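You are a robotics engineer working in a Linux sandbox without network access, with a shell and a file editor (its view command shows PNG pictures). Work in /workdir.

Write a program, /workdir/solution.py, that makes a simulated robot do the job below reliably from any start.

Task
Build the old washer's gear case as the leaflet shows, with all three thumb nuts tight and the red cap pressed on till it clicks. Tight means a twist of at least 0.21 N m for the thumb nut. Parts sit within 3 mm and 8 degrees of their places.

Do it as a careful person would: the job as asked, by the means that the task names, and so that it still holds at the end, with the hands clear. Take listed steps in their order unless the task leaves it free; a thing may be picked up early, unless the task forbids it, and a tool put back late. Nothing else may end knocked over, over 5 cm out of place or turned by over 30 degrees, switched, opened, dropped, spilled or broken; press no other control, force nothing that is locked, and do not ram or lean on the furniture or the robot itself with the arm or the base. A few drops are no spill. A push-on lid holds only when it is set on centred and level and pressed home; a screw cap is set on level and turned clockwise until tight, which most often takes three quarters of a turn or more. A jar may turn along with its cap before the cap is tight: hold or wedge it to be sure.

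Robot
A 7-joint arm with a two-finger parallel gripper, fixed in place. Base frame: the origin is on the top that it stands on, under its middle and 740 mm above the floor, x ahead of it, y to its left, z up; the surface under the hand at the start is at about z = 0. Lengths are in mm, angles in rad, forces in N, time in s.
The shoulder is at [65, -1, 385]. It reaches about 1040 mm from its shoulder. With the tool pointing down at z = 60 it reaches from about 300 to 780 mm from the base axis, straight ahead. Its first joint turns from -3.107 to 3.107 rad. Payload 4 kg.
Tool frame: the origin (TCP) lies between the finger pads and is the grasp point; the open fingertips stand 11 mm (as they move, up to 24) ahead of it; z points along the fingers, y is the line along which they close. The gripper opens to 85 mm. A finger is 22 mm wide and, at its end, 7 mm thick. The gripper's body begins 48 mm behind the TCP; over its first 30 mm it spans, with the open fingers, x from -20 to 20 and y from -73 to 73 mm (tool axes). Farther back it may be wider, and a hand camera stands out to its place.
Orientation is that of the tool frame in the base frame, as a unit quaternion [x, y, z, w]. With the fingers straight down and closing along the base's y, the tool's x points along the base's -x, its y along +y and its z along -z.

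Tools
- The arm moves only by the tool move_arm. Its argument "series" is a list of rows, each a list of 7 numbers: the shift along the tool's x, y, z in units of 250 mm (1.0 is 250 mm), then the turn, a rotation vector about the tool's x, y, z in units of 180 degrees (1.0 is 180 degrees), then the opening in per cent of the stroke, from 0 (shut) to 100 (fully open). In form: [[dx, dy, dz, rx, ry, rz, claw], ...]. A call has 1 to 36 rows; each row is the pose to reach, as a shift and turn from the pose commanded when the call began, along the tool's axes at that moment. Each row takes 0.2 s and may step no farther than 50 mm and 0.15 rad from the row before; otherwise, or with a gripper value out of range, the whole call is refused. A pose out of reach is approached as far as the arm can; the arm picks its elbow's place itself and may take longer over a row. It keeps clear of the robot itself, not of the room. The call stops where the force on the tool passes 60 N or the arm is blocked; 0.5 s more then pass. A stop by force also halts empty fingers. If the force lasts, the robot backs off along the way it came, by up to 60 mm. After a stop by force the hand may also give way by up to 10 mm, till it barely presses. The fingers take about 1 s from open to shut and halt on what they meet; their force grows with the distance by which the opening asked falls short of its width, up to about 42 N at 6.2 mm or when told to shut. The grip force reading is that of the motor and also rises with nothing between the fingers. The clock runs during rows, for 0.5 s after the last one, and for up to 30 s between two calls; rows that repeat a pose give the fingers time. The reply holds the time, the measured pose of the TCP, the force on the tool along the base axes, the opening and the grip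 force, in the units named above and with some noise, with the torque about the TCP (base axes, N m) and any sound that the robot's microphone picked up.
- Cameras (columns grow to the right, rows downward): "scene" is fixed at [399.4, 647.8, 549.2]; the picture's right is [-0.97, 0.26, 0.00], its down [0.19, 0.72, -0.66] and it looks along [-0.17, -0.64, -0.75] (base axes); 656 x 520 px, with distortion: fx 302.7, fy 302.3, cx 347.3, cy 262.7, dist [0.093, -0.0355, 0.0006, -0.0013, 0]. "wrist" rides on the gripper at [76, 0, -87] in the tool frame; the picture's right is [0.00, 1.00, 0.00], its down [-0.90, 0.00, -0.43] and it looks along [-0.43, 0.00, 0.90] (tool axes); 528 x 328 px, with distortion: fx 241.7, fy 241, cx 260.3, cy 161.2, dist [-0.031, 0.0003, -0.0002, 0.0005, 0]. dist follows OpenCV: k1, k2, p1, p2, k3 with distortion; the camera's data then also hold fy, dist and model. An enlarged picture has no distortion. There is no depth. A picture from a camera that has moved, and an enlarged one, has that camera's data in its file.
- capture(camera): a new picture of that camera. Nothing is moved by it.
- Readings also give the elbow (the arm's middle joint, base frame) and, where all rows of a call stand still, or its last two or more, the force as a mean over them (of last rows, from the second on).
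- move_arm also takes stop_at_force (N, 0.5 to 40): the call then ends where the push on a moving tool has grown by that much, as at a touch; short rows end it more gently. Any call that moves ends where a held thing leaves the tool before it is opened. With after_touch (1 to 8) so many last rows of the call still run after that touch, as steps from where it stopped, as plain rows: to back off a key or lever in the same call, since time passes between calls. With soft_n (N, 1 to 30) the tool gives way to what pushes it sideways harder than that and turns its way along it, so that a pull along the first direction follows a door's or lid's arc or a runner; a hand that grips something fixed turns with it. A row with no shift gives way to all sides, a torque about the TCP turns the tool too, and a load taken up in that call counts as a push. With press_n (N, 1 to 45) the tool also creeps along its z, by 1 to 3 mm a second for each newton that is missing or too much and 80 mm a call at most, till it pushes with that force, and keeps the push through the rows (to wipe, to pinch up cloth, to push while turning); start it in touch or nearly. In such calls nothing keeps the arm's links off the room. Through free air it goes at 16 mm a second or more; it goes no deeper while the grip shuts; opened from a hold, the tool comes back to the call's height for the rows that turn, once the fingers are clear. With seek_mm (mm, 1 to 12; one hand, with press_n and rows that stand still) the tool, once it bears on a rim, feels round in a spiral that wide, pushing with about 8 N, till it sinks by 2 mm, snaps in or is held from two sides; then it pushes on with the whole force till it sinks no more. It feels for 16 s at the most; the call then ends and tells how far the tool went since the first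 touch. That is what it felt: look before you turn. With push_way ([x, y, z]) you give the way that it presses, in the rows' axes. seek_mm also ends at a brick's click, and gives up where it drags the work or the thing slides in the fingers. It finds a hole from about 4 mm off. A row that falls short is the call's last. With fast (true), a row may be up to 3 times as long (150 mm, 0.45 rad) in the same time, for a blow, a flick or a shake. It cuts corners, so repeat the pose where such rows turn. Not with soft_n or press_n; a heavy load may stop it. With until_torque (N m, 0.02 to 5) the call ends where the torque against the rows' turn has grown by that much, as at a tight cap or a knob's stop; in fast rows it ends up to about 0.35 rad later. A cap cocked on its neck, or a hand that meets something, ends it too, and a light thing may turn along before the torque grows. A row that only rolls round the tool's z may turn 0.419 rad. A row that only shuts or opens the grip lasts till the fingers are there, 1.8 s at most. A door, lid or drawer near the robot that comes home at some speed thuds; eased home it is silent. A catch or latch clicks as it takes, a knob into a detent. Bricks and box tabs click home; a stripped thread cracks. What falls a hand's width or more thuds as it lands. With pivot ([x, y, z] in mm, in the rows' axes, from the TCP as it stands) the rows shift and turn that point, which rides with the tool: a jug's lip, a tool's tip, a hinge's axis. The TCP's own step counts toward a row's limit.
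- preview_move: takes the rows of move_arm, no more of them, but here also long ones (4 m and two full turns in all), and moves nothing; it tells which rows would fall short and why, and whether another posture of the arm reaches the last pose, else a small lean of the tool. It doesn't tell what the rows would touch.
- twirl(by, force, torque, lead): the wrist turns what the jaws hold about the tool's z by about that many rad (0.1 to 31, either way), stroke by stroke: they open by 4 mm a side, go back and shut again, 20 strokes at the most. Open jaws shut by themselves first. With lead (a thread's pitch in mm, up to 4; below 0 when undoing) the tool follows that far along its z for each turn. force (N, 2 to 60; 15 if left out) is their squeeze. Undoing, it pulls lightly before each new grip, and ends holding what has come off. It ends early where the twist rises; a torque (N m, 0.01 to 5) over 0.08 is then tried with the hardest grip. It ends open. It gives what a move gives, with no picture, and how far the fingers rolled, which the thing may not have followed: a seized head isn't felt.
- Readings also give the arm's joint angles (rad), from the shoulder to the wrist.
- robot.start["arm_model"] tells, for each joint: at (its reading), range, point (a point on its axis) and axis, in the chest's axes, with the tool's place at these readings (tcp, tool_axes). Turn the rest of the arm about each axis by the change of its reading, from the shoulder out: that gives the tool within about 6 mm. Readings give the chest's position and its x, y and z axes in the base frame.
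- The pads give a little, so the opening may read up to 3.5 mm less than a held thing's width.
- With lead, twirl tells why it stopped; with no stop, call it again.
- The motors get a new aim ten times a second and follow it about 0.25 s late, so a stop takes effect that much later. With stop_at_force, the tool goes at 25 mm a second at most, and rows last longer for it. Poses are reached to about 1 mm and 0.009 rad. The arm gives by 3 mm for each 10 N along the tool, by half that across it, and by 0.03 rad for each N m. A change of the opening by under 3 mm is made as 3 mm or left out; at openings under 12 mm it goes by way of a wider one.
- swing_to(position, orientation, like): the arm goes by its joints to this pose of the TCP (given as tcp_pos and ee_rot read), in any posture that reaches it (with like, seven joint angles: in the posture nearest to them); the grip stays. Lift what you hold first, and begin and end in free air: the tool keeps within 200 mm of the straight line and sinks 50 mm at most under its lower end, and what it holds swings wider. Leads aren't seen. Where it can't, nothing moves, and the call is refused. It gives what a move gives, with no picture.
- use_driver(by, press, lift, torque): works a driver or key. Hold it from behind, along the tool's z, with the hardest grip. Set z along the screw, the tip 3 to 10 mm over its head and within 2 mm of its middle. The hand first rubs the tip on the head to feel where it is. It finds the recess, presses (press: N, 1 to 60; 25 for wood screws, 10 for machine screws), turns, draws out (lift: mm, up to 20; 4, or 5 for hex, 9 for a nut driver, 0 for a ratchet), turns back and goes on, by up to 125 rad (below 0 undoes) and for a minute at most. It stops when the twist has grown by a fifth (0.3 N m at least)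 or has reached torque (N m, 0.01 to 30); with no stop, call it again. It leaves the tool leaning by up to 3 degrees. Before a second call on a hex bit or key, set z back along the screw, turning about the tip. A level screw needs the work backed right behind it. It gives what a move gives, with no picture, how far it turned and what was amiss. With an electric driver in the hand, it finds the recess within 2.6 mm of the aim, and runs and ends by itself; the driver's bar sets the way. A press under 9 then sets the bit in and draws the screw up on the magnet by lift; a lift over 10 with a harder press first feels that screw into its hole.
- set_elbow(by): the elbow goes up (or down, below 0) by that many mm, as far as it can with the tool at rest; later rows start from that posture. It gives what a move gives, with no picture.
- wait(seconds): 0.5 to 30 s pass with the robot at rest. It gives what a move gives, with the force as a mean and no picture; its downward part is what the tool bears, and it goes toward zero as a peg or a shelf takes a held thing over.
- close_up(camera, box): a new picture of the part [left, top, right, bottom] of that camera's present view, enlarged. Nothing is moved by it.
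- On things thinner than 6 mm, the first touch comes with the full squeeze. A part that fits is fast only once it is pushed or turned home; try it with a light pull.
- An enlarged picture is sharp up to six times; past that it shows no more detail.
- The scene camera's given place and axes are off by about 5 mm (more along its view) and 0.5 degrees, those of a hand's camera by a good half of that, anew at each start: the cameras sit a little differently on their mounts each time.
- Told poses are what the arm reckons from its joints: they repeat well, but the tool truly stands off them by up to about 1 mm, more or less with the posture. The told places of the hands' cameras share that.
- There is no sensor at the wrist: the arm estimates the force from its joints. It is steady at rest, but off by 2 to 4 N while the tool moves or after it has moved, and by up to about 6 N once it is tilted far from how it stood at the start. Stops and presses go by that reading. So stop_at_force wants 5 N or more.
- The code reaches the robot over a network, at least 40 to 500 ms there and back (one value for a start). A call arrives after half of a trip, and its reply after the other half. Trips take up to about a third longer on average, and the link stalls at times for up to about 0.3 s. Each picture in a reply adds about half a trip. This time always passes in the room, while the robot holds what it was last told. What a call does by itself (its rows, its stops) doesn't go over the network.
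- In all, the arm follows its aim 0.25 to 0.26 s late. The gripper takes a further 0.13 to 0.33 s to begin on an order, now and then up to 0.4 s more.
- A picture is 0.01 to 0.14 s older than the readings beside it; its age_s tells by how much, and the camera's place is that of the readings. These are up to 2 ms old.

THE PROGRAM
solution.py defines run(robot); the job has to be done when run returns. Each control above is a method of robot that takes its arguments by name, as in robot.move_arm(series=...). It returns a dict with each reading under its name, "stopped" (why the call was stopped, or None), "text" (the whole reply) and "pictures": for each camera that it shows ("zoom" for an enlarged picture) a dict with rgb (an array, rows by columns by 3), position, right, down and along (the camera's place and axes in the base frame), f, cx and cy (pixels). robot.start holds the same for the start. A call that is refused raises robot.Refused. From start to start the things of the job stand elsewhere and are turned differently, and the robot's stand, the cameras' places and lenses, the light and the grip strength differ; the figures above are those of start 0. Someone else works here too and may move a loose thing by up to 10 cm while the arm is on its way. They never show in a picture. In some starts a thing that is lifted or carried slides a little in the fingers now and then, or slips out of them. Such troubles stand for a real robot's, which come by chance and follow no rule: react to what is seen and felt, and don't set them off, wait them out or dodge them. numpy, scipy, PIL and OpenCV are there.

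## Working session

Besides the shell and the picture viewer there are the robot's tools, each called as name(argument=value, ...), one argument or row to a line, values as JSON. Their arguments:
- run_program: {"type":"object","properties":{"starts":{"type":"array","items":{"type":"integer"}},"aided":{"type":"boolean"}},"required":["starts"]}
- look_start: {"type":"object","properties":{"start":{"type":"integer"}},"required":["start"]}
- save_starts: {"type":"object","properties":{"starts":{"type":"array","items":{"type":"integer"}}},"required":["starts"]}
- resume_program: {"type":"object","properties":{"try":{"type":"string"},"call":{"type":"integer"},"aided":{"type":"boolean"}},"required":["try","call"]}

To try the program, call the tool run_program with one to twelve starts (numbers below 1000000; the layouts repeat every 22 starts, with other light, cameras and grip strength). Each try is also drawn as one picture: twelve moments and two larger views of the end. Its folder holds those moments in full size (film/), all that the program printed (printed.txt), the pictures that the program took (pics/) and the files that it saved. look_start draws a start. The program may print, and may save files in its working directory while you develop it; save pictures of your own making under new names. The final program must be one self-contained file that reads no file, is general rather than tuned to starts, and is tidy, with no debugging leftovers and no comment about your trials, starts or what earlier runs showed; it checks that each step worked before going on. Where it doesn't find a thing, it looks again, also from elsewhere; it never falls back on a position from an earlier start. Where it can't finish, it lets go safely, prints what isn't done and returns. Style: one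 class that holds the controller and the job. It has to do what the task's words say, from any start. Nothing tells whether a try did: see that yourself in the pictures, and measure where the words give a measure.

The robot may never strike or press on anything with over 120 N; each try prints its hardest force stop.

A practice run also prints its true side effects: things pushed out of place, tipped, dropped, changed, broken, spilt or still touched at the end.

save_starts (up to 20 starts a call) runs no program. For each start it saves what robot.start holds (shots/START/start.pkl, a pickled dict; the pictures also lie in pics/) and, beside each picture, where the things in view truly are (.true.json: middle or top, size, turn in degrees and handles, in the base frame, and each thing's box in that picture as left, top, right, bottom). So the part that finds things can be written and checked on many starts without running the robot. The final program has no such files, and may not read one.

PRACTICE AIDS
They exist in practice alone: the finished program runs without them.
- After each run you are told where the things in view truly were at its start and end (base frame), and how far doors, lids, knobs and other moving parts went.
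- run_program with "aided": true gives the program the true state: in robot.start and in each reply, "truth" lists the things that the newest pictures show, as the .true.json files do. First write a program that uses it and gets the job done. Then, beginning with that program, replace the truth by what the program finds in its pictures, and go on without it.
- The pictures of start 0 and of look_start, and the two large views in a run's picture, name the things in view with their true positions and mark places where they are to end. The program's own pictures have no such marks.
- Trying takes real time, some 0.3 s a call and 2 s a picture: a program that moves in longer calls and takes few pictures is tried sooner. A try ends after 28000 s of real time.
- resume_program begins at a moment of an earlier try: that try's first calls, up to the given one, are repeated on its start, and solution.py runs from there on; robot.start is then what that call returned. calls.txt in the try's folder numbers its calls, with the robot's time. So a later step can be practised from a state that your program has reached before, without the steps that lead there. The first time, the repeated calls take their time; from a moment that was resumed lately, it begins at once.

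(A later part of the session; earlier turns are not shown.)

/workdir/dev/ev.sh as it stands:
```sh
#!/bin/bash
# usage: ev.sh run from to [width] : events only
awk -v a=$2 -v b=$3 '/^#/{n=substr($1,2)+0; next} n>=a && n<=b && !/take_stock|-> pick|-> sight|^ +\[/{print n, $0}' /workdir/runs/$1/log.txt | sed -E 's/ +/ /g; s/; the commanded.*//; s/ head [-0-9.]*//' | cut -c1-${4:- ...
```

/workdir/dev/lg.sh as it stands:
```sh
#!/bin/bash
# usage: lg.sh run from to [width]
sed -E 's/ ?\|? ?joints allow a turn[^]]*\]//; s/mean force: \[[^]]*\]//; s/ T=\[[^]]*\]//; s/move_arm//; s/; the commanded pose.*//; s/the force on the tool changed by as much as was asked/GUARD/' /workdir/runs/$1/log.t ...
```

```bash
cd /workdir && dev/ev.sh 028_start6603 345 440 260; dev/ev.sh 028_start6603 20 63 200
```

```text
345 fit height_on sun [349.98, 346.3, 31.73] axis [-0.0, -0.001] score 0.41 tint [0.96, 0.75] d=[0.2, 0.4, 0.4]
345 -> swung ([349.98, 346.3, 31.73], [-0.0, -0.001])
345 -> height_on 0.4427002363036756
345 == install 11 bearing at call 345 t=544 real=1739
347 fit height_on bearing [352.34, 345.57, 97.91] axis [-0.071, 0.009] score 0.14 tint [0.55, 0.15] d=[2.6, -0.3, 50.6]
347 fit height_on bearing [350.01, 348.53, 109.4] axis [0.104, -0.072] score 0.15 tint [0.37, 0.35] d=[0.2, 2.7, 62.1]
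349 fit height_on bearing [351.51, 347.44, 72.16] axis [-0.007, 0.032] score 0.10 tint [0.53, 0.5] d=[1.8, 1.6, 24.9]
349 fit height_on bearing [352.09, 347.03, 72.66] axis [-0.084, 0.078] score 0.10 tint [0.44, 0.46] d=[2.3, 1.2, 25.4]
349 -> height_on None
349 NEG bearing None
351 fit recognise bearing [527.03, 472.23, 13.99] axis [0.0, 0.0] score 0.79 tint [0.15, 0.0] d=[1.2, -1.0, 6.7]
352 fit recognise bearing [527.06, 472.87, 13.93] axis [0.0, 0.0] score 0.55 tint [0.23, 0.0] d=[1.2, -0.4, 6.7]
352 -> locate bearing 526,473,7 0.71 => None
352 !! pick: Setback it is no longer where it was
354 -> fallen 354 [526.0, 473.0, 7.0] bearing 363,332,20 0.43 ax[-0.86, 0.5, 0.08]; bearing 369,340,21 0.37 ax[-0.82, 0.58, 0.02]; bearing 427,343,21 0.18 ax[-0.8, 0.58, -0.12]
356 -> fallen 356 [526.0, 473.0, 7.0] bearing 534,474,21 0.19 ax[0.5, -0.86, -0.0]; bearing 432,556,21 0.47 ax[-0.0, -0.99, -0.13]; bearing 432,556,21 0.47 ax[-0.0, -0.99, -0.13]; bearing 449,556,21 0.41 ax[-0.0, -0.99, -0.13]
358 fit recognise bearing [440.42, 535.63, 9.99] axis [-0.005, -0.992] score 0.15 tint [0.0, 0.0] d=[8.5, -20.1, -11.4]
359 fit recognise bearing [425.38, 552.43, 40.5] axis [-0.005, -0.992] score 0.16 tint [0.0, 0.0] d=[-6.6, -3.3, 19.2]
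359 -> locate bearing 432,556,21 0.47 ax[-0.0, -0.99, -0.13] => None
361 fit recognise bearing [453.44, 563.83, 46.49] axis [-0.0, -0.991] score 0.10 tint [0.0, 0.0] d=[4.1, 8.1, 25.1]
362 fit recognise bearing [439.27, 549.95, 35.02] axis [-0.0, -0.991] score 0.15 tint [0.0, 0.0] d=[-10.1, -5.8, 13.7]
362 -> locate bearing 449,556,21 0.41 ax[-0.0, -0.99, -0.13] => None
364 -> fallen 364 [350.0, 346.0, 7.0] bearing 404,301,18 0.51 ax[0.66, -0.53, 0.53]; bearing 379,282,19 0.21 ax[0.4, -0.8, 0.45]; bearing 321,284,22 0.41 ax[0.4, 0.89, -0.23]; bearing 383,347,20 0.29 ax[-0.47, -0.88, -0.02]; bearing 282,327,20 0.19 ax[0.97, 0.
364 -> fallen 364 [350.0, 346.0, 32.0] bearing 367,318,47 0.46 ax[0.56, -0.68, 0.47]; bearing 380,285,23 0.43 ax[0.41, -0.76, 0.5]; bearing 365,317,82 0.48 ax[0.57, -0.63, 0.52]; bearing 397,343,55 0.48 ax[0.84, -0.15, 0.52]; bearing 365,317,81 0.51 ax[0.57, -
364 -> fallen 364 [350.0, 346.0, 65.0] bearing 383,345,79 0.39 ax[0.83, -0.21, 0.52]; bearing 367,322,53 0.43 ax[0.57, -0.67, 0.46]; bearing 354,315,89 0.45 ax[0.46, -0.74, 0.5]; bearing 363,318,84 0.46 ax[0.58, -0.64, 0.51]; bearing 313,298,60 0.35 ax[0.36, 0
366 fit recognise bearing [399.55, 287.59, -4.8] axis [0.661, -0.532] score 0.11 tint [1.0, 0.43] d=[1.6, -17.5, -35.1]
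367 fit recognise bearing [408.17, 313.23, 24.86] axis [0.661, -0.532] score 0.16 tint [0.49, 0.5] d=[10.2, 8.1, -5.4]
367 -> locate bearing 398,305,30 0.51 ax[0.66, -0.53, 0.53] => None
369 fit recognise bearing [371.23, 313.82, 44.45] axis [0.574, -0.674] score 0.23 tint [0.0, 0.11] d=[12.4, -9.6, -21.7]
370 fit recognise bearing [369.74, 314.12, 46.0] axis [0.574, -0.674] score 0.29 tint [0.73, 0.14] d=[10.9, -9.3, -20.2]
370 -> locate bearing 359,323,66 0.50 ax[0.57, -0.67, 0.47] => bearing 372,325,63 0.42 ax[0.49, -0.79, 0.37]
370 -> search None
372 fit recognise bearing [377.32, 316.93, 39.98] axis [0.489, -0.788] score 0.45 tint [0.0, 0.0] d=[5.4, -8.2, -23.2]
373 fit recognise bearing [374.82, 323.62, 59.58] axis [0.489, -0.788] score 0.54 tint [0.86, 0.07] d=[2.9, -1.6, -3.6]
373 -> locate bearing 372,325,63 0.42 ax[0.49, -0.79, 0.37] => bearing 375,323,58 0.51 ax[0.52, -0.77, 0.36]
380 !! pick: Setback the fingers closed on nothing
385 -> fallen 385 [377.0, 319.0, 7.0] bearing 319,314,20 0.38 ax[-0.68, -0.67, 0.31]; bearing 384,284,20 0.42 ax[0.46, -0.83, 0.32]; bearing 412,312,20 0.46 ax[0.85, -0.47, 0.23]; bearing 405,301,20 0.47 ax[0.75, -0.61, 0.26]; bearing 365,276,20 0.41 ax[0.21, 
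385 -> fallen 385 [350.0, 346.0, 32.0] bearing 378,307,20 0.36 ax[0.55, -0.8, 0.24]; bearing 418,324,21 0.42 ax[0.93, -0.3, 0.19]; bearing 366,287,45 0.43 ax[0.22, -0.91, 0.35]; bearing 360,311,58 0.34 ax[0.3, -0.91, 0.28]; bearing 381,308,84 0.32 ax[0.44, -0.
385 -> fallen 385 [350.0, 346.0, 65.0] bearing 375,333,104 0.46 ax[0.53, -0.81, 0.25]; bearing 367,333,118 0.35 ax[0.37, -0.89, 0.27]; bearing 366,287,46 0.43 ax[0.23, -0.91, 0.35]; bearing 332,355,171 0.39 ax[-0.81, -0.5, 0.31]; bearing 337,347,167 0.37 ax[-0
387 fit recognise bearing [405.71, 293.08, -3.15] axis [0.748, -0.61] score 0.36 tint [0.96, 0.46] d=[1.4, -12.1, -34.9]
388 fit recognise bearing [405.18, 297.21, 8.85] axis [0.748, -0.61] score 0.54 tint [0.93, 0.32] d=[0.8, -8.0, -22.9]
388 -> locate bearing 404,305,32 0.47 ax[0.75, -0.61, 0.26] => None
390 fit recognise bearing [413.05, 305.38, 3.19] axis [0.852, -0.471] score 0.35 tint [0.61, 0.29] d=[2.1, -9.8, -28.7]
390 -> locate bearing 411,315,32 0.46 ax[0.85, -0.47, 0.23] => bearing 408,313,46 0.36 ax[0.66, -0.7, 0.29]
390 -> search None
392 fit recognise bearing [403.86, 314.82, 58.65] axis [0.656, -0.698] score 0.54 tint [0.95, 0.46] d=[-3.9, 1.5, 12.9]
392 -> locate bearing 408,313,46 0.36 ax[0.66, -0.7, 0.29] => bearing 404,315,59 0.40 ax[0.66, -0.7, 0.29]
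397 !! pick: Setback the fingers closed on nothing
401 -> fallen 401 [407.0, 311.0, 7.0] bearing 378,307,20 0.38 ax[0.55, -0.81, 0.19]; bearing 367,277,20 0.47 ax[0.24, -0.92, 0.32]; bearing 352,295,20 0.17 ax[0.06, -0.95, 0.29]; bearing 319,314,20 0.44 ax[-0.71, -0.61, 0.35]; bearing 367,277,20 0.47 ax[0.24, 
401 -> fallen 401 [350.0, 346.0, 32.0] bearing 337,331,86 0.17 ax[-0.65, -0.71, 0.29]; bearing 379,310,32 0.37 ax[0.56, -0.81, 0.19]; bearing 371,290,55 0.46 ax[0.25, -0.92, 0.32]; bearing 329,317,95 0.40 ax[-0.58, -0.7, 0.41]; bearing 343,347,160 0.41 ax[-0.7
401 -> fallen 401 [350.0, 346.0, 65.0] bearing 372,295,66 0.40 ax[0.22, -0.92, 0.32]; bearing 372,292,60 0.42 ax[0.24, -0.92, 0.31]; bearing 361,334,164 0.39 ax[-0.35, -0.85, 0.4]; bearing 383,335,117 0.45 ax[0.5, -0.84, 0.19]; bearing 413,354,126 0.44 ax[0.98
403 fit recognise bearing [368.61, 275.96, 17.42] axis [0.238, -0.917] score 0.24 tint [0.95, 0.31] d=[-0.1, -5.3, -14.2]
404 fit recognise bearing [368.04, 274.12, 12.16] axis [0.238, -0.917] score 0.45 tint [0.98, 0.38] d=[-0.7, -7.1, -19.4]
404 -> locate bearing 369,281,32 0.47 ax[0.24, -0.92, 0.32] => None
406 fit recognise bearing [370.22, 306.04, 85.71] axis [0.245, -0.916] score 0.27 tint [0.77, 0.31] d=[-0.9, 15.7, 30.9]
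407 fit recognise bearing [370.88, 266.33, 18.54] axis [0.245, -0.916] score 0.33 tint [0.06, 0.29] d=[-0.2, -24.0, -36.3]
407 -> locate bearing 371,290,55 0.46 ax[0.25, -0.92, 0.32] => bearing 384,292,39 0.31 ax[0.49, -0.8, 0.34]
407 -> search None
409 fit recognise bearing [388.51, 279.37, 3.61] axis [0.49, -0.802] score 0.39 tint [0.96, 0.54] d=[4.5, -12.2, -35.4]
410 fit recognise bearing [387.8, 274.64, -8.16] axis [0.49, -0.802] score 0.51 tint [0.96, 0.57] d=[3.8, -16.9, -47.2]
410 -> locate bearing 384,292,39 0.31 ax[0.49, -0.8, 0.34] => None
410 !! pick: Setback it is no longer where it was
412 -> fallen 412 [386.0, 288.0, 7.0] bearing 424,172,18 0.52 ax[-0.05, -0.87, 0.5]; bearing 318,315,20 0.41 ax[-0.69, -0.66, 0.28]; bearing 322,178,19 0.51 ax[-0.06, -0.86, 0.51]; bearing 304,177,19 0.33 ax[0.2, -0.87, 0.46]; bearing 376,306,20 0.38 ax[0.53, 
412 -> fallen 412 [350.0, 346.0, 32.0] bearing 327,323,60 0.40 ax[-0.69, -0.67, 0.28]; bearing 410,349,106 0.49 ax[0.99, -0.1, 0.12]; bearing 384,331,114 0.47 ax[0.54, -0.82, 0.17]; bearing 338,302,93 0.35 ax[-0.35, -0.88, 0.33]; bearing 338,339,170 0.37 ax[-0
412 -> fallen 412 [350.0, 346.0, 65.0] bearing 395,345,120 0.31 ax[0.9, -0.42, 0.11]; bearing 331,323,71 0.43 ax[-0.7, -0.65, 0.28]; bearing 384,331,115 0.47 ax[0.54, -0.82, 0.17]; bearing 335,306,84 0.19 ax[-0.4, -0.87, 0.29]
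414 fit recognise bearing [423.38, 170.14, 20.27] axis [-0.047, -0.865] score 0.35 tint [0.6, 0.21] d=[-0.2, -2.2, 1.8]
415 fit recognise bearing [422.46, 175.26, 29.61] axis [-0.047, -0.865] score 0.47 tint [0.0, 0.07] d=[-1.1, 2.9, 11.1]
415 -> locate bearing 424,172,18 0.52 ax[-0.05, -0.87, 0.5] => None
417 fit recognise bearing [324.56, 155.3, -10.62] axis [-0.058, -0.861] score 0.52 tint [0.54, 0.46] d=[2.3, -23.0, -29.1]
417 -> locate bearing 322,178,18 0.51 ax[-0.06, -0.86, 0.51] => bearing 323,172,19 0.37 ax[-0.07, -0.86, 0.5]
417 -> search None
419 fit recognise bearing [319.36, 164.88, 17.68] axis [-0.072, -0.862] score 0.40 tint [0.0, 0.15] d=[-3.6, -7.4, -0.8]
420 fit recognise bearing [320.82, 153.27, -6.04] axis [-0.072, -0.862] score 0.59 tint [0.0, 0.11] d=[-2.2, -19.0, -24.6]
420 -> locate bearing 323,172,19 0.37 ax[-0.07, -0.86, 0.5] => None
420 !! pick: Setback it is no longer where it was
422 -> fallen 422 [323.0, 168.0, 7.0] bearing 205,183,20 0.38 ax[0.01, -0.98, 0.22]; bearing 332,175,20 0.44 ax[-0.17, -0.96, 0.23]; bearing 428,83,19 0.17 ax[-0.05, -0.9, 0.44]; bearing 460,88,19 0.23 ax[-0.23, -0.91, 0.36]; bearing 299,174,20 0.34 ax[0.2, -0
422 -> fallen 422 [350.0, 346.0, 32.0] 
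422 -> fallen 422 [350.0, 346.0, 65.0] 
424 fit recognise bearing [345.42, 182.53, 39.78] axis [-0.175, -0.958] score 0.23 tint [0.88, 0.11] d=[13.4, 8.0, 19.9]
425 fit recognise bearing [343.24, 186.91, 47.5] axis [-0.175, -0.958] score 0.31 tint [0.8, 0.21] d=[11.3, 12.3, 27.6]
425 -> locate bearing 332,175,20 0.44 ax[-0.17, -0.96, 0.23] => None
427 fit recognise bearing [207.7, 171.04, -10.98] axis [0.009, -0.976] score 0.33 tint [0.13, 0.43] d=[2.5, -11.9, -30.9]
428 fit recognise bearing [198.71, 175.1, 19.56] axis [0.009, -0.976] score 0.42 tint [0.31, 0.21] d=[-6.5, -7.8, -0.4]
428 -> locate bearing 205,183,20 0.38 ax[0.01, -0.98, 0.22] => None
430 fit recognise bearing [308.67, 170.88, 10.39] axis [0.203, -0.954] score 0.17 tint [0.88, 0.32] d=[9.4, -3.5, -9.6]
430 -> locate bearing 299,174,20 0.34 ax[0.2, -0.95, 0.22] => bearing 307,172,19 0.38 ax[0.13, -0.87, 0.48]
430 -> search None
432 fit recognise bearing [306.14, 167.66, 10.81] axis [0.128, -0.868] score 0.48 tint [0.85, 0.43] d=[-0.4, -4.1, -7.8]
433 fit recognise bearing [304.89, 155.03, -12.0] axis [0.128, -0.868] score 0.62 tint [0.08, 0.46] d=[-1.6, -16.7, -30.6]
433 -> locate bearing 307,172,19 0.38 ax[0.13, -0.87, 0.48] => None
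433 !! pick: Setback it is no longer where it was
435 -> fallen 435 [307.0, 167.0, 7.0] bearing 344,171,20 0.34 ax[-0.3, -0.93, 0.21]; bearing 468,86,20 0.24 ax[-0.27, -0.9, 0.33]; bearing 442,93,18 0.23 ax[-0.21, -0.82, 0.53]; bearing 294,173,20 0.34 ax[0.25, -0.94, 0.23]; bearing 140,273,20 0.34 ax[-0.5, -0
435 -> fallen 435 [350.0, 346.0, 32.0] 
435 -> fallen 435 [350.0, 346.0, 65.0] 
437 fit recognise bearing [340.51, 145.22, -10.52] axis [-0.303, -0.93] score 0.18 tint [0.1, 0.43] d=[-3.7, -25.9, -30.5]
438 fit recognise bearing [333.9, 147.82, -8.16] axis [-0.303, -0.93] score 0.26 tint [0.0, 0.25] d=[-10.3, -23.3, -28.1]
438 -> locate bearing 344,171,20 0.34 ax[-0.3, -0.93, 0.21] => None
440 fit recognise bearing [134.33, 280.2, 19.86] axis [-0.501, -0.837] score 0.21 tint [0.32, 0.32] d=[-6.2, 7.7, -2.0]
20 -> measure_base [349.4, 345.06, 7.28] [349.31, 376.56, 21.28] [410.83, 380.66, 21.28] mount [2.39, 2.74, 4.98] [-0.0017, -0.004, 0.0006]
20 == install 1 bearing at call 20 t=41 real=79
22 fit height_on bearing [351.96, 348.02, 24.22] axis [0.027, -0.029] score 0.09 tint [0.0, 0.08] d=[2.6, 3.0, 2.9]
22 fit height_on bearing [352.01, 347.04, 25.26] axis [0.036, 0.091] score 0.12 tint [0.0, 0.08] d=[2.6, 2.0, 4.0]
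24 fit height_on bearing [351.39, 343.88, 26.56] axis [0.01, -0.009] score 0.11 tint [0.0, 0.0] d=[2.0, -1.2, 5.3]
24 fit height_on bearing [350.6, 343.69, 28.16] axis [0.035, 0.065] score 0.11 tint [0.0, 0.0] d=[1.2, -1.4, 6.9]
24 -> height_on None
24 NEG bearing None
26 fit recognise bearing [477.49, 472.09, 14.42] axis [0.0, 0.0] score 0.78 tint [0.74, 0.0] d=[2.8, -1.1, 7.1]
26 -> locate bearing 475,473,7 0.69 => bearing 477,472,14 0.67
31 fit measure_held bearing [349.71, 344.68, 105.39] axis [0.001, 0.003] score 0.72 tint [0.06, 0.32] d=[-0.1, 0.4, -0.1]
31 fit sight post tip [349.53, 345.1, 36.28] axis [0.0, 0.0] score 0.54 tint [1.0, 1.0] d=[0.1, 0.0, 0.0]
35 -> start_on True
39 -> put_on None
41 fit height_on bearing [349.68, 345.08, 37.79] axis [-0.012, -0.0] score 0.70 tint [0.13, 0.42] d=[0.2, -0.0, 16.5]
41 -> height_on 16.50805290044751
50 !! press: Setback stopped in row 1: the held thing left the tool
53 fit height_on bearing [349.56, 345.6, 21.65] axis [-0.001, -0.005] score 0.67 tint [0.07, 0.04] d=[0.0, 0.5, 0.4]
53 -> height_on 0.3633266421841057
61 -> press True
63 fit height_on bearing [349.81, 345.36, 21.59] axis [-0.006, -0.001] score 0.72 tint [0.63, 0.0] d=[0.3, 0.3, 0.3]
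63 -> height_on 0.30305462231000746
63 == install 2 bush at call 63 t=110 real=260
```

```bash
cd /workdir && cat dev/vs.py dev/t6.py dev/t19.py; python dev/vs.py 3 520 028_start6603:26,351,352,354,356,364 && ls runs/028_start6603 | head -20
```

```text
import sys,pickle,cv2,numpy as np
# usage: vs.py cols width run:n ...   (nearest stored view at or after n)
import glob
cols,w=int(sys.argv[1]),int(sys.argv[2]); ims=[]
for a in sys.argv[3:]:
    run,ns=a.split(':')
    for n in ns.split(','):
        f=[f for f in sorted(glob.glob(f'/workdir/runs/{run}/v*.pkl')) if int(f[-8:-4])>=int(n)][0]
        im=cv2.resize(pickle.load(open(f,'rb'))['rgb'][:,:,::-1],(w,int(w*328/528)),interpolation=cv2.INTER_AREA if w<528 else cv2.INTER_CUBIC)
        cv2.putText(im,run[4:]+' '+f[-8:-4],(4,16),0,.5,(0,0,255),1); ims.append(im)
while len(ims)%cols: ims.append(ims[0]*0)
cv2.imwrite('/tmp/a.png',np.vstack([np.hstack(ims[k:k+cols]) for k in range(0,len(ims),cols)]))
import sys,re,time,pickle,glob; sys.path.insert(0,'/workdir/dev')
from main import *
from t1 import overlay
_C={}
def cast_of(run):
    if run not in _C:
        _C[run]=np.zeros(3)
        for l in open(f'/workdir/runs/{run}/log.txt'):
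            if l.startswith('#'): n=int(l.split()[0][1:])
            m=re.match(r'   fit measure_base base \[(.*?)\]',l)
            if m:
                b,v,p=lv(run,n-2); g=b.project(v,np.array(eval(m[1]))+UP*PLATE+47*level(spaced(40))); _C[run]=np.r_[np.median(sample(v.hues,g[None])[0,:,:2],0),0]; break
    return _C[run]
def lv(run,n):
    p=pickle.load(open(f'/workdir/runs/{run}/v{n:04d}.pkl','rb')); b=Builder.__new__(Builder); b.mount=p['mount']; b.cast=cast_of(run)
    T=np.eye(4); T[:3,:3]=p['R']; T[:3,3]=p['tcp']; return b,b.make_view(p,T,p['gap']),p
if __name__=='__main__':
  np.set_printoptions(precision=2,suppress=True)
  for run in sys.argv[3:]:
    for l in open(f'/workdir/runs/{run}/log.txt'):
        if l.startswith('#'): n=int(l.split()[0][1:])
        m=re.match(r'   fit (\w+) ([a-z ]+) \[(.*?)\].*score ([0-9.-]*).*d=\[(.*)\]',l)
        if not m or m.group(1)!=sys.argv[1] or m.group(2) not in sys.argv[2].split(','): continue
        name=m.group(2); pos=np.array(eval(m.group(3))); d=np.array(eval(m.group(5)))
        b,v,p=lv(run,n); t0=time.time()
        if m.group(1)=='pick': g=frame(pos-d); pose,sc=b.fit(v,name,[g],11,rise=10)
        else:
            g=v.tool@p['held'][1]; pose,sc=b.fit(v,name,[g],6,rise=6,axes=[.1*v.tool[:3,1]]+[.1*v.tool[:3,0]]*(name=='ring'),doubt=.02)
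        print(run[4:],n,name,'old',m.group(4),d,'new %.2f'%sc,(pose-g)[:3,3],pose[:2,2],'%.1fs'%(time.time()-t0))
import sys; sys.path.insert(0,'/workdir/dev')
from t6 import *
np.set_printoptions(precision=2,suppress=True,linewidth=220)
def entries(runs,who,name):
    for d in sorted(sum([glob.glob(f'/workdir/runs/{r}_start*') for r in runs],[])):
        run=d.split('/')[-1]; last=None
        try: L=open(d+'/log.txt').read().split('\n')
        except: continue
        for l in L:
            if l.startswith('#'): n=int(l.split()[0][1:])
            m=re.match(r'   fit (\w+) ([a-z ]+) \[(.*?)\] axis \[(.*?)\].*score ([0-9.-]*).*d=\[(.*)\]',l)
            if m and m[1]==who and m[2]==name and n!=last:
                last=n; yield run,n,np.array(eval(m[3])),np.array(eval(m[4])),float(m[5]),np.array(eval(m[6]))
if __name__=='__main__':
  for name,z in (('sun',16),('sun',15),('planet',16)):
    rs=np.arange(13,17.6,.2); acc=[]; seen=set()
    for run,n,pos,ax,sc,d in entries(['025','027'],'recognise',name):
        if run in seen: continue
        seen.add(run)
        b,v,p=lv(run,n); pose=frame(pos); ray=top(Thing(name,pose))-v.camera[:3,3]; pose=frame(ray*(8-pos[2])/ray[2])@pose
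        row=[]
        for r in rs:
            a=spaced(120); P=r*level(a)+UP*z; ok=b.in_sight(v,name,pose,P+UP*1.2)
            o=P[ok],level(a+np.pi/2)[ok],np.ones(ok.sum())
            row.append(b.match(v,pose,o,square(1.2,.15).reshape(-1,3),1).max())
        acc.append(row)
    print(name,z,len(acc)); print(rs); print(np.mean(acc,0))
calls.txt
film
film.png
log.txt
o0013_0.jpg
o0022_0.jpg
o0022_1.jpg
o0024_0.jpg
o0024_1.jpg
o0026_0.jpg
o0031_0.jpg
o0031_1.jpg
o0041_0.jpg
o0053_0.jpg
o0063_0.jpg
o0065_0.jpg
o0065_1.jpg
o0067_0.jpg
o0067_1.jpg
o0069_0.jpg
```

View /tmp/a.png

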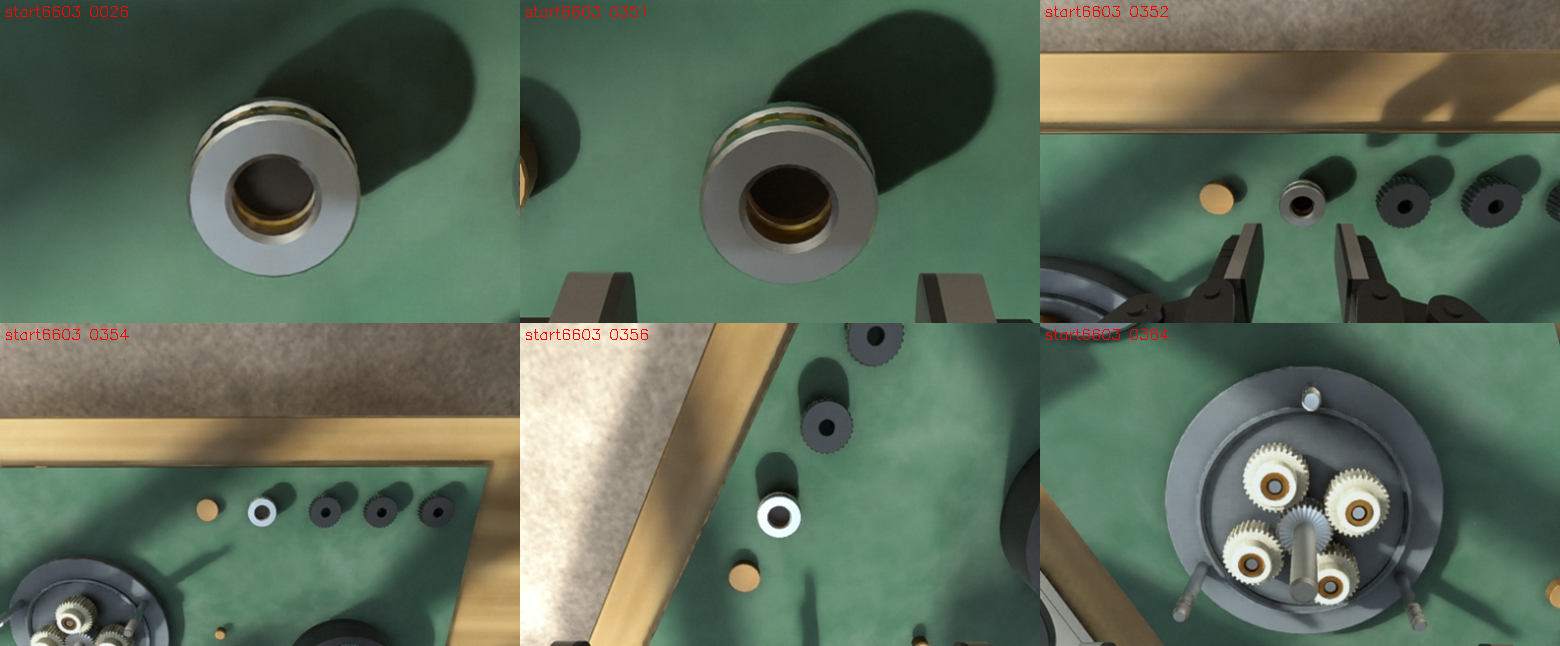

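```bash
cd /workdir && cat runs/028_start6604/printed.txt | cut -c1-120; grep -n '== install\|== end' runs/028_start6604/log.txt | tail -10; grep -n '!!' runs/028_start6604/log.txt | cut -c1-130 | head -40
```

```text
bearing: stopped in row 1: the held thing left the tool; the commanded pose is now the measured one
bush: it is no longer where it was
bearing: stopped in row 1: the held thing left the tool; the commanded pose is now the measured one
ring: stopped in row 4: the held thing left the tool; the commanded pose is now the measured one
nut: stopped in row 4: the held thing left the tool; the commanded pose is now the measured one
nut: it was not found
While looking for the nut: a pose was out of reach
nut: a pose was out of reach
nut: a pose was out of reach
nut: the place is out of reach
nut: a pose was out of reach
nut: a pose was out of reach
nut: the place is out of reach
nut: a pose was out of reach
nut: a pose was out of reach
nut: the place is out of reach
nut: it is no longer where it was
While looking for the nut: a pose was out of reach
nut: it is no longer where it was
While looking for the nut: a pose was out of reach
nut: it is no longer where it was
nut: stopped in row 3: the held thing left the tool; the commanded pose is now the measured one
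nut: it is no longer where it was
nut: it is no longer where it was
nut: it is no longer where it was
nut: stopped in row 6: the held thing left the tool; the commanded pose is now the measured one
The gear case is built: the thumb nuts are tight and the cap has clicked.
593:== install 11 bearing at call 349 t=543 real=1734
680:== install 12 ring at call 410 t=630 real=2108
736:== install 13 cover at call 441 t=684 real=2285
774:== install 14 nut at call 462 t=737 real=2451
814:== install 15 nut at call 484 t=773 real=2562
1706:== install 16 nut at call 933 t=1860 real=4532
2132:== install 17 seal at call 1300 t=2485 real=7516
2187:== install 18 pulley at call 1335 t=2533 real=7754
2226:== install 19 cap at call 1356 t=2566 real=7857
2278:== end at call 1388 t=2608 real=8018
74:  !! press: Setback stopped in row 1: the held thing left the tool; the commanded pose is now the measured one
227:  !! pick: Setback it is no longer where it was
658:  !! press: Setback stopped in row 1: the held thing left the tool; the commanded pose is now the measured one
701:  !! sight: Setback stopped in row 4: the held thing left the tool; the commanded pose is now the measured one
702:  !! put_on: Setback stopped in row 4: the held thing left the tool; the commanded pose is now the measured one
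834:  !! sight: Setback stopped in row 4: the held thing left the tool; the commanded pose is now the measured one
835:  !! put_on: Setback stopped in row 4: the held thing left the tool; the commanded pose is now the measured one
917:  !! search: Setback it was not found
918:  !! pick: Setback it was not found
991:  !! locate: Setback a pose was out of reach
1031:  !! pick: Setback a pose was out of reach
1044:  !! pick: Setback a pose was out of reach
1056:  !! pick: Setback the place is out of reach
1064:  !! pick: Setback a pose was out of reach
1075:  !! pick: Setback a pose was out of reach
1087:  !! pick: Setback the place is out of reach
1095:  !! pick: Setback a pose was out of reach
1108:  !! pick: Setback a pose was out of reach
1120:  !! pick: Setback the place is out of reach
1127:  !! pick: Setback it is no longer where it was
1174:  !! locate: Setback a pose was out of reach
1210:  !! pick: Setback it is no longer where it was
1296:  !! locate: Setback a pose was out of reach
1350:  !! pick: Setback it is no longer where it was
1459:  !! sight: Setback stopped in row 3: the held thing left the tool; the commanded pose is now the measured one
1460:  !! put_on: Setback stopped in row 3: the held thing left the tool; the commanded pose is now the measured one
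1472:  !! pick: Setback it is no longer where it was
1521:  !! pick: Setback it is no longer where it was
1547:  !! pick: Setback it is no longer where it was
1726:  !! sight: Setback stopped in row 6: the held thing left the tool; the commanded pose is now the measured one
1727:  !! put_on: Setback stopped in row 6: the held thing left the tool; the commanded pose is now the measured one
```

```bash
cd /workdir && dev/ev.sh 028_start6604 484 1300 230 | grep -v 'fit \|-> fallen' | cut -c1-150 | head -150
```

```text
484 -> height_on 8.637474071856616
484 == install 15 nut at call 484 t=773 real=2562
488 -> height_on None
488 NEG nut None
490 -> locate nut 635,472,8 0.80 => nut 635,472,8 0.38
494 !! sight: Setback stopped in row 4: the held thing left the tool
494 !! put_on: Setback stopped in row 4: the held thing left the tool
500 -> locate nut 618,458,29 0.26 ax[0.56, 0.19, -0.8] => None
503 -> locate nut 421,340,37 0.25 ax[0.95, -0.2, -0.23] => None
510 -> locate nut 286,360,54 0.31 ax[-0.99, 0.15, -0.04] => None
513 -> locate nut 313,297,32 0.29 ax[-0.51, -0.82, 0.25] => None
516 -> locate nut 369,404,38 0.29 ax[0.37, 0.89, 0.27] => None
521 -> locate nut 618,455,13 0.29 ax[0.53, 0.23, 0.82] => None
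526 -> locate nut 413,342,32 0.37 ax[0.96, -0.11, 0.27] => None
529 -> locate nut 290,344,37 0.33 ax[-0.97, -0.12, 0.23] => None
532 -> locate nut 296,357,69 0.29 ax[-0.98, -0.06, 0.21] => None
534 !! search: Setback it was not found
534 !! pick: Setback it was not found
538 -> height_on None
543 -> locate nut 404,402,37 0.30 ax[0.63, 0.67, -0.4] => None
546 -> locate nut 409,316,33 0.28 ax[0.8, -0.59, 0.13] => None
553 -> locate nut 374,324,77 0.30 ax[0.7, -0.52, 0.5] => None
556 -> locate nut 304,302,47 0.26 ax[-0.63, -0.77, 0.06] => None
559 -> locate nut 318,391,81 0.25 ax[-0.31, 0.93, 0.19] => None
566 -> locate nut 198,170,27 0.28 ax[0.02, 0.92, -0.38] => None
569 -> locate nut 166,171,27 0.26 ax[0.01, 0.92, -0.39] => None
570 !! locate: Setback a pose was out of reach
573 -> untwist None
578 -> locate nut 293,360,77 0.34 ax[-0.94, -0.27, 0.21] => None
581 -> locate nut 290,354,53 0.28 ax[-0.97, -0.19, 0.16] => None
584 -> locate nut 291,333,32 0.28 ax[-0.91, -0.34, 0.24] => None
586 -> search None
589 -> locate nut 213,145,8 0.28 => nut 201,132,22 0.31 ax[-0.02, 1.0, -0.01]
590 !! pick: Setback a pose was out of reach
593 -> untwist None
597 -> locate nut 201,132,22 0.31 ax[-0.02, 1.0, -0.01] => nut 202,128,22 0.30 ax[-0.03, 1.0, -0.01]
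598 !! pick: Setback a pose was out of reach
601 -> untwist None
605 -> locate nut 202,128,22 0.30 ax[-0.03, 1.0, -0.01] => nut 211,125,22 0.33 ax[-0.05, 1.0, 0.01]
605 !! pick: Setback the place is out of reach
608 -> locate nut 211,125,22 0.33 ax[-0.05, 1.0, 0.01] => nut 209,122,28 0.32 ax[-0.06, 1.0, -0.01]
609 !! pick: Setback a pose was out of reach
612 -> untwist None
615 -> locate nut 209,122,28 0.32 ax[-0.06, 1.0, -0.01] => nut 222,119,22 0.37 ax[-0.05, 1.0, -0.0]
616 !! pick: Setback a pose was out of reach
619 -> untwist None
623 -> locate nut 222,119,22 0.37 ax[-0.05, 1.0, -0.0] => nut 229,115,22 0.32 ax[-0.06, 1.0, 0.01]
623 !! pick: Setback the place is out of reach
626 -> locate nut 229,115,22 0.32 ax[-0.06, 1.0, 0.01] => nut 232,112,22 0.30 ax[-0.07, 1.0, -0.03]
627 !! pick: Setback a pose was out of reach
630 -> untwist None
634 -> locate nut 232,112,22 0.30 ax[-0.07, 1.0, -0.03] => nut 232,108,22 0.31 ax[-0.08, 1.0, -0.03]
635 !! pick: Setback a pose was out of reach
638 -> untwist None
642 -> locate nut 232,108,22 0.31 ax[-0.08, 1.0, -0.03] => nut 232,104,22 0.30 ax[-0.12, 0.99, -0.04]
642 !! pick: Setback the place is out of reach
645 -> locate nut 232,104,22 0.30 ax[-0.12, 0.99, -0.04] => None
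645 !! pick: Setback it is no longer where it was
655 -> locate nut 369,313,71 0.30 ax[0.6, -0.66, 0.46] => None
658 -> locate nut 406,320,29 0.30 ax[0.73, -0.45, 0.5] => None
661 -> locate nut 340,408,32 0.29 ax[-0.1, 0.96, 0.27] => None
666 -> locate nut 202,563,23 0.25 ax[0.01, -1.0, -0.07] => None
669 !! locate: Setback a pose was out of reach
672 -> untwist None
677 -> locate nut 289,357,55 0.34 ax[-0.98, -0.15, 0.15] => None
680 -> locate nut 326,412,37 0.26 ax[-0.34, 0.9, -0.28] => None
683 -> locate nut 294,324,32 0.24 ax[-0.84, -0.46, 0.3] => nut 297,315,32 0.37 ax[-0.78, -0.57, 0.25]
683 -> search None
686 -> locate nut 297,315,32 0.37 ax[-0.78, -0.57, 0.25] => None
686 !! pick: Setback it is no longer where it was
691 -> locate nut 314,295,33 0.32 ax[-0.52, -0.84, 0.17] => None
694 -> locate nut 375,402,39 0.32 ax[0.49, 0.83, 0.25] => None
697 -> locate nut 355,402,78 0.31 ax[0.42, 0.88, 0.23] => None
702 -> locate nut 405,318,31 0.31 ax[0.81, -0.45, 0.37] => None
705 -> locate nut 328,380,75 0.30 ax[-0.49, -0.86, 0.15] => None
708 -> locate nut 290,341,32 0.23 ax[-0.96, -0.1, 0.26] => None
713 -> locate nut 376,322,73 0.30 ax[0.7, -0.51, 0.5] => None
716 -> locate nut 287,364,34 0.29 ax[-0.96, 0.29, -0.03] => None
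719 -> locate nut 306,302,53 0.27 ax[-0.59, -0.8, 0.08] => None
724 -> locate nut 202,564,23 0.22 ax[0.01, -1.0, -0.08] => None
727 !! locate: Setback a pose was out of reach
730 -> untwist None
735 -> locate nut 293,377,97 0.36 ax[-0.96, -0.21, 0.18] => None
738 -> locate nut 297,353,81 0.30 ax[-0.82, -0.47, 0.32] => None
741 -> locate nut 296,321,31 0.24 ax[-0.8, -0.5, 0.33] => None
746 -> locate nut 381,292,32 0.34 ax[0.51, -0.82, 0.27] => None
749 -> locate nut 388,297,32 0.33 ax[0.61, -0.75, 0.27] => nut 402,311,32 0.31 ax[0.78, -0.56, 0.27]
749 -> search None
752 -> locate nut 402,311,32 0.31 ax[0.78, -0.56, 0.27] => None
752 !! pick: Setback it is no longer where it was
757 -> locate nut 410,325,32 0.30 ax[0.9, -0.37, 0.23] => None
760 -> locate nut 405,286,37 0.30 ax[-0.65, 0.71, -0.27] => None
763 -> locate nut 318,398,45 0.28 ax[-0.55, 0.83, 0.14] => None
768 -> locate nut 417,365,36 0.22 ax[0.95, 0.27, -0.14] => None
773 -> locate nut 372,318,74 0.30 ax[0.64, -0.6, 0.48] => None
776 -> locate nut 313,295,33 0.29 ax[-0.5, -0.86, 0.11] => None
779 -> locate nut 364,309,72 0.29 ax[0.56, -0.7, 0.45] => None
784 -> locate nut 538,139,27 0.26 ax[-0.1, 0.89, -0.45] => None
787 -> locate nut 776,213,17 0.25 ax[0.74, -0.37, 0.56] => None
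792 -> locate nut 625,454,15 0.24 ax[-0.23, 0.71, 0.67] => None
797 -> locate nut 419,384,86 0.37 ax[-0.66, -0.26, 0.71] => nut 413,386,80 0.51
797 -> search None
800 -> locate nut 413,386,80 0.51 => nut 413,386,80 0.43
804 !! sight: Setback stopped in row 3: the held thing left the tool
804 !! put_on: Setback stopped in row 3: the held thing left the tool
807 -> search None
810 -> locate nut 351,250,8 0.30 => None
810 !! pick: Setback it is no longer where it was
815 -> locate nut 372,293,52 0.34 ax[0.45, -0.86, 0.24] => None
818 -> locate nut 379,291,32 0.34 ax[0.5, -0.83, 0.25] => None
821 -> locate nut 330,288,45 0.33 ax[-0.27, -0.95, 0.15] => None
826 -> locate nut 319,293,32 0.31 ax[-0.53, -0.78, 0.34] => None
829 -> locate nut 404,313,43 0.29 ax[0.84, -0.53, 0.1] => nut 404,322,49 0.36 ax[0.83, -0.5, 0.22]
829 -> search None
832 -> locate nut 404,322,49 0.36 ax[0.83, -0.5, 0.22] => None
832 !! pick: Setback it is no longer where it was
837 -> locate nut 408,323,32 0.38 ax[0.88, -0.4, 0.24] => None
840 -> locate nut 405,316,32 0.32 ax[0.84, -0.48, 0.25] => nut 404,317,37 0.36 ax[0.81, -0.54, 0.24]
840 -> search None
843 -> locate nut 404,317,37 0.36 ax[0.81, -0.54, 0.24] => None
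843 !! pick: Setback it is no longer where it was
848 -> locate nut 311,300,32 0.34 ax[-0.61, -0.72, 0.33] => None
851 -> locate nut 405,344,72 0.34 ax[0.96, -0.21, 0.21] => None
854 -> locate nut 402,311,32 0.31 ax[0.79, -0.56, 0.25] => nut 403,313,34 0.36 ax[0.79, -0.56, 0.25]
859 -> locate nut 427,344,36 0.23 ax[-0.98, 0.08, 0.19] => None
862 -> locate nut 400,309,53 0.23 ax[0.64, -0.75, 0.16] => None
865 -> locate nut 350,399,71 0.21 ax[-0.43, 0.84, 0.32] => None
870 -> locate nut 312,303,88 0.29 ax[-0.25, -0.95, 0.2] => None
873 -> locate nut 378,319,70 0.28 ax[0.67, -0.57, 0.49] => None
876 -> locate nut 404,314,30 0.28 ax[0.69, -0.53, 0.49] => None
881 -> locate nut 541,146,27 0.31 ax[-0.1, 0.9, -0.43] => None
884 -> locate nut 541,139,27 0.30 ax[-0.09, 0.89, -0.45] => None
889 -> locate nut 624,463,27 0.21 ax[0.09, -0.28, -0.96] => nut 629,466,22 0.34 ax[-0.71, -0.7, 0.02]
889 -> search None
892 -> locate nut 629,466,22 0.34 ax[-0.71, -0.7, 0.02] => nut 628,466,22 0.33 ax[-0.71, -0.7, 0.02]
917 -> locate nut 554,404,9 1.00 => nut 554,406,8 0.37
926 -> start_on True
928 -> slide_down False
931 -> put_on None
933 -> height_on 8.103139739049851
933 == install 16 nut at call 933 t=1860 real=4532
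937 -> height_on None
937 NEG nut None
939 -> locate nut 686,473,8 0.56 => nut 685,472,8 0.51
943 !! sight: Setback stopped in row 6: the held thing left the tool
943 !! put_on: Setback stopped in row 6: the held thing left the tool
946 -> search None
948 -> locate nut 676,461,8 0.68 => nut 678,462,8 0.40
957 -> start_on True
959 -> slide_down False
```

```bash
cd /workdir && python dev/vs.py 3 520 028_start6604:490,496,499,500,520,521,791,888,892 && dev/ev.sh 028_start6604 490 500 330; dev/lg.sh 028_start6604 490 495 250; dev/ev.sh 028_start6604 888 917 200
```

```text
490 fit recognise nut [635.37, 472.57, 8.05] axis [0.0, 0.0] score 0.43 tint [0.8, 0.0] d=[0.2, 0.7, 0.3]
490 -> locate nut 635,472,8 0.80 => nut 635,472,8 0.38
494 !! sight: Setback stopped in row 4: the held thing left the tool
494 !! put_on: Setback stopped in row 4: the held thing left the tool
497 -> fallen 497 [586.0, 457.0, 8.0] nut 618,458,28 0.26 ax[0.56, 0.19, -0.8]; nut 416,333,25 0.25 ax[0.95, -0.2, -0.23]; nut 416,333,25 0.24 ax[0.95, -0.2, -0.23]; nut 419,383,29 0.16 ax[-0.02, -0.61, -0.79]
499 fit recognise nut [614.32, 450.11, 10.55] axis [0.564, 0.193] score 0.25 tint [0.54, 0.1] d=[-3.2, -8.0, -18.0]
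500 fit recognise nut [617.21, 458.3, 29.56] axis [0.564, 0.193] score 0.27 tint [0.47, 0.0] d=[-0.3, 0.2, 1.0]
500 -> locate nut 618,458,29 0.26 ax[0.56, 0.19, -0.8] => None
   fit recognise nut [635.37, 472.57, 8.05] axis [0.0, 0.0] head 0.0 score 0.43 tint [0.8, 0.0] d=[0.2, 0.7, 0.3]
  -> locate nut 635,472,8 0.80 => nut 635,472,8 0.38
#491 t=786 r=3 [6] travel<pick  p=[633.8, 470.8, 82.5] F=[1.6, 0.0, -0.8] gap=38.4 gf=0.1 j7=0.26 
#492 t=788 r=2 [10] pick<install {'stop_at_force': 10} p=[633.7, 470.5, 37.2] F=[0.1, -0.8, -0.1] gap=38.4 gf=0.1 j7=0.26 
#493 t=790 r=5 [1] grip<pick  p=[633.8, 470.6, 37.7] F=[0.0, -0.8, 0.2] gap=26.7 gf=33.3 j7=0.26 
  -> pick None
#494 t=791 r=10 [15] travel<sight  p=[585.7, 456.8, 88.1] F=[0.4, 0.4, -0.7] gap=0.0 gf=26.3 j7=0.44 stopped in row 4: the held thing left the tool
  !! sight: Setback stopped in row 4: the held thing left the tool
  !! put_on: Setback stopped in row 4: the held thing left the tool
#495 t=792 r=2 [1] grip<regroup  p=[585.9, 456.7, 88.4] F=[0.7, 0.5, -0.6] gap=0.0 gf=26.2 j7=0.44 
888 fit recognise nut [619.99, 452.34, 24.56] axis [0.088, -0.283] score 0.23 tint [0.36, 0.12] d=[-3.8, -10.9, -2.5]
889 fit recognise nut [620.65, 447.87, 10.58] axis [0.088, -0.283] score 0.27 tint [0.68, 0.15] d=[-3.2, -15.4, -16.4]
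889 -> locate nut 624,463,27 0.21 ax[0.09, -0.28, -0.96] => nut 629,466,22 0.34 ax[-0.71, -0.7, 0.02]
889 -> search None
891 fit recognise nut [628.38, 466.89, 23.49] axis [-0.71, -0.704] score 0.40 tint [0.66, 0.0] d=[-0.3, 1.3, 1.7]
892 fit recognise nut [628.03, 466.91, 22.79] axis [-0.71, -0.704] score 0.32 tint [0.69, 0.0] d=[-0.6, 1.3, 1.0]
892 -> locate nut 629,466,22 0.34 ax[-0.71, -0.7, 0.02] => nut 628,466,22 0.33 ax[-0.71, -0.7, 0.02]
904 fit measure_held nut [628.15, 466.55, 149.99] axis [-0.711, -0.704] score 0.42 tint [0.74, 0.3] d=[0.1, 0.3, -2.5]
904 fit measure_held nut [626.73, 463.25, 155.6] axis [-0.698, -0.691] score 0.25 tint [0.74, 0.6] d=[-1.5, -3.2, 6.6]
917 fit recognise nut [553.64, 406.66, 8.37] axis [0.0, 0.0] score 0.45 tint [0.66, 0.0] d=[-0.4, 2.4, -1.0]
917 -> locate nut 554,404,9 1.00 => nut 554,406,8 0.37
```

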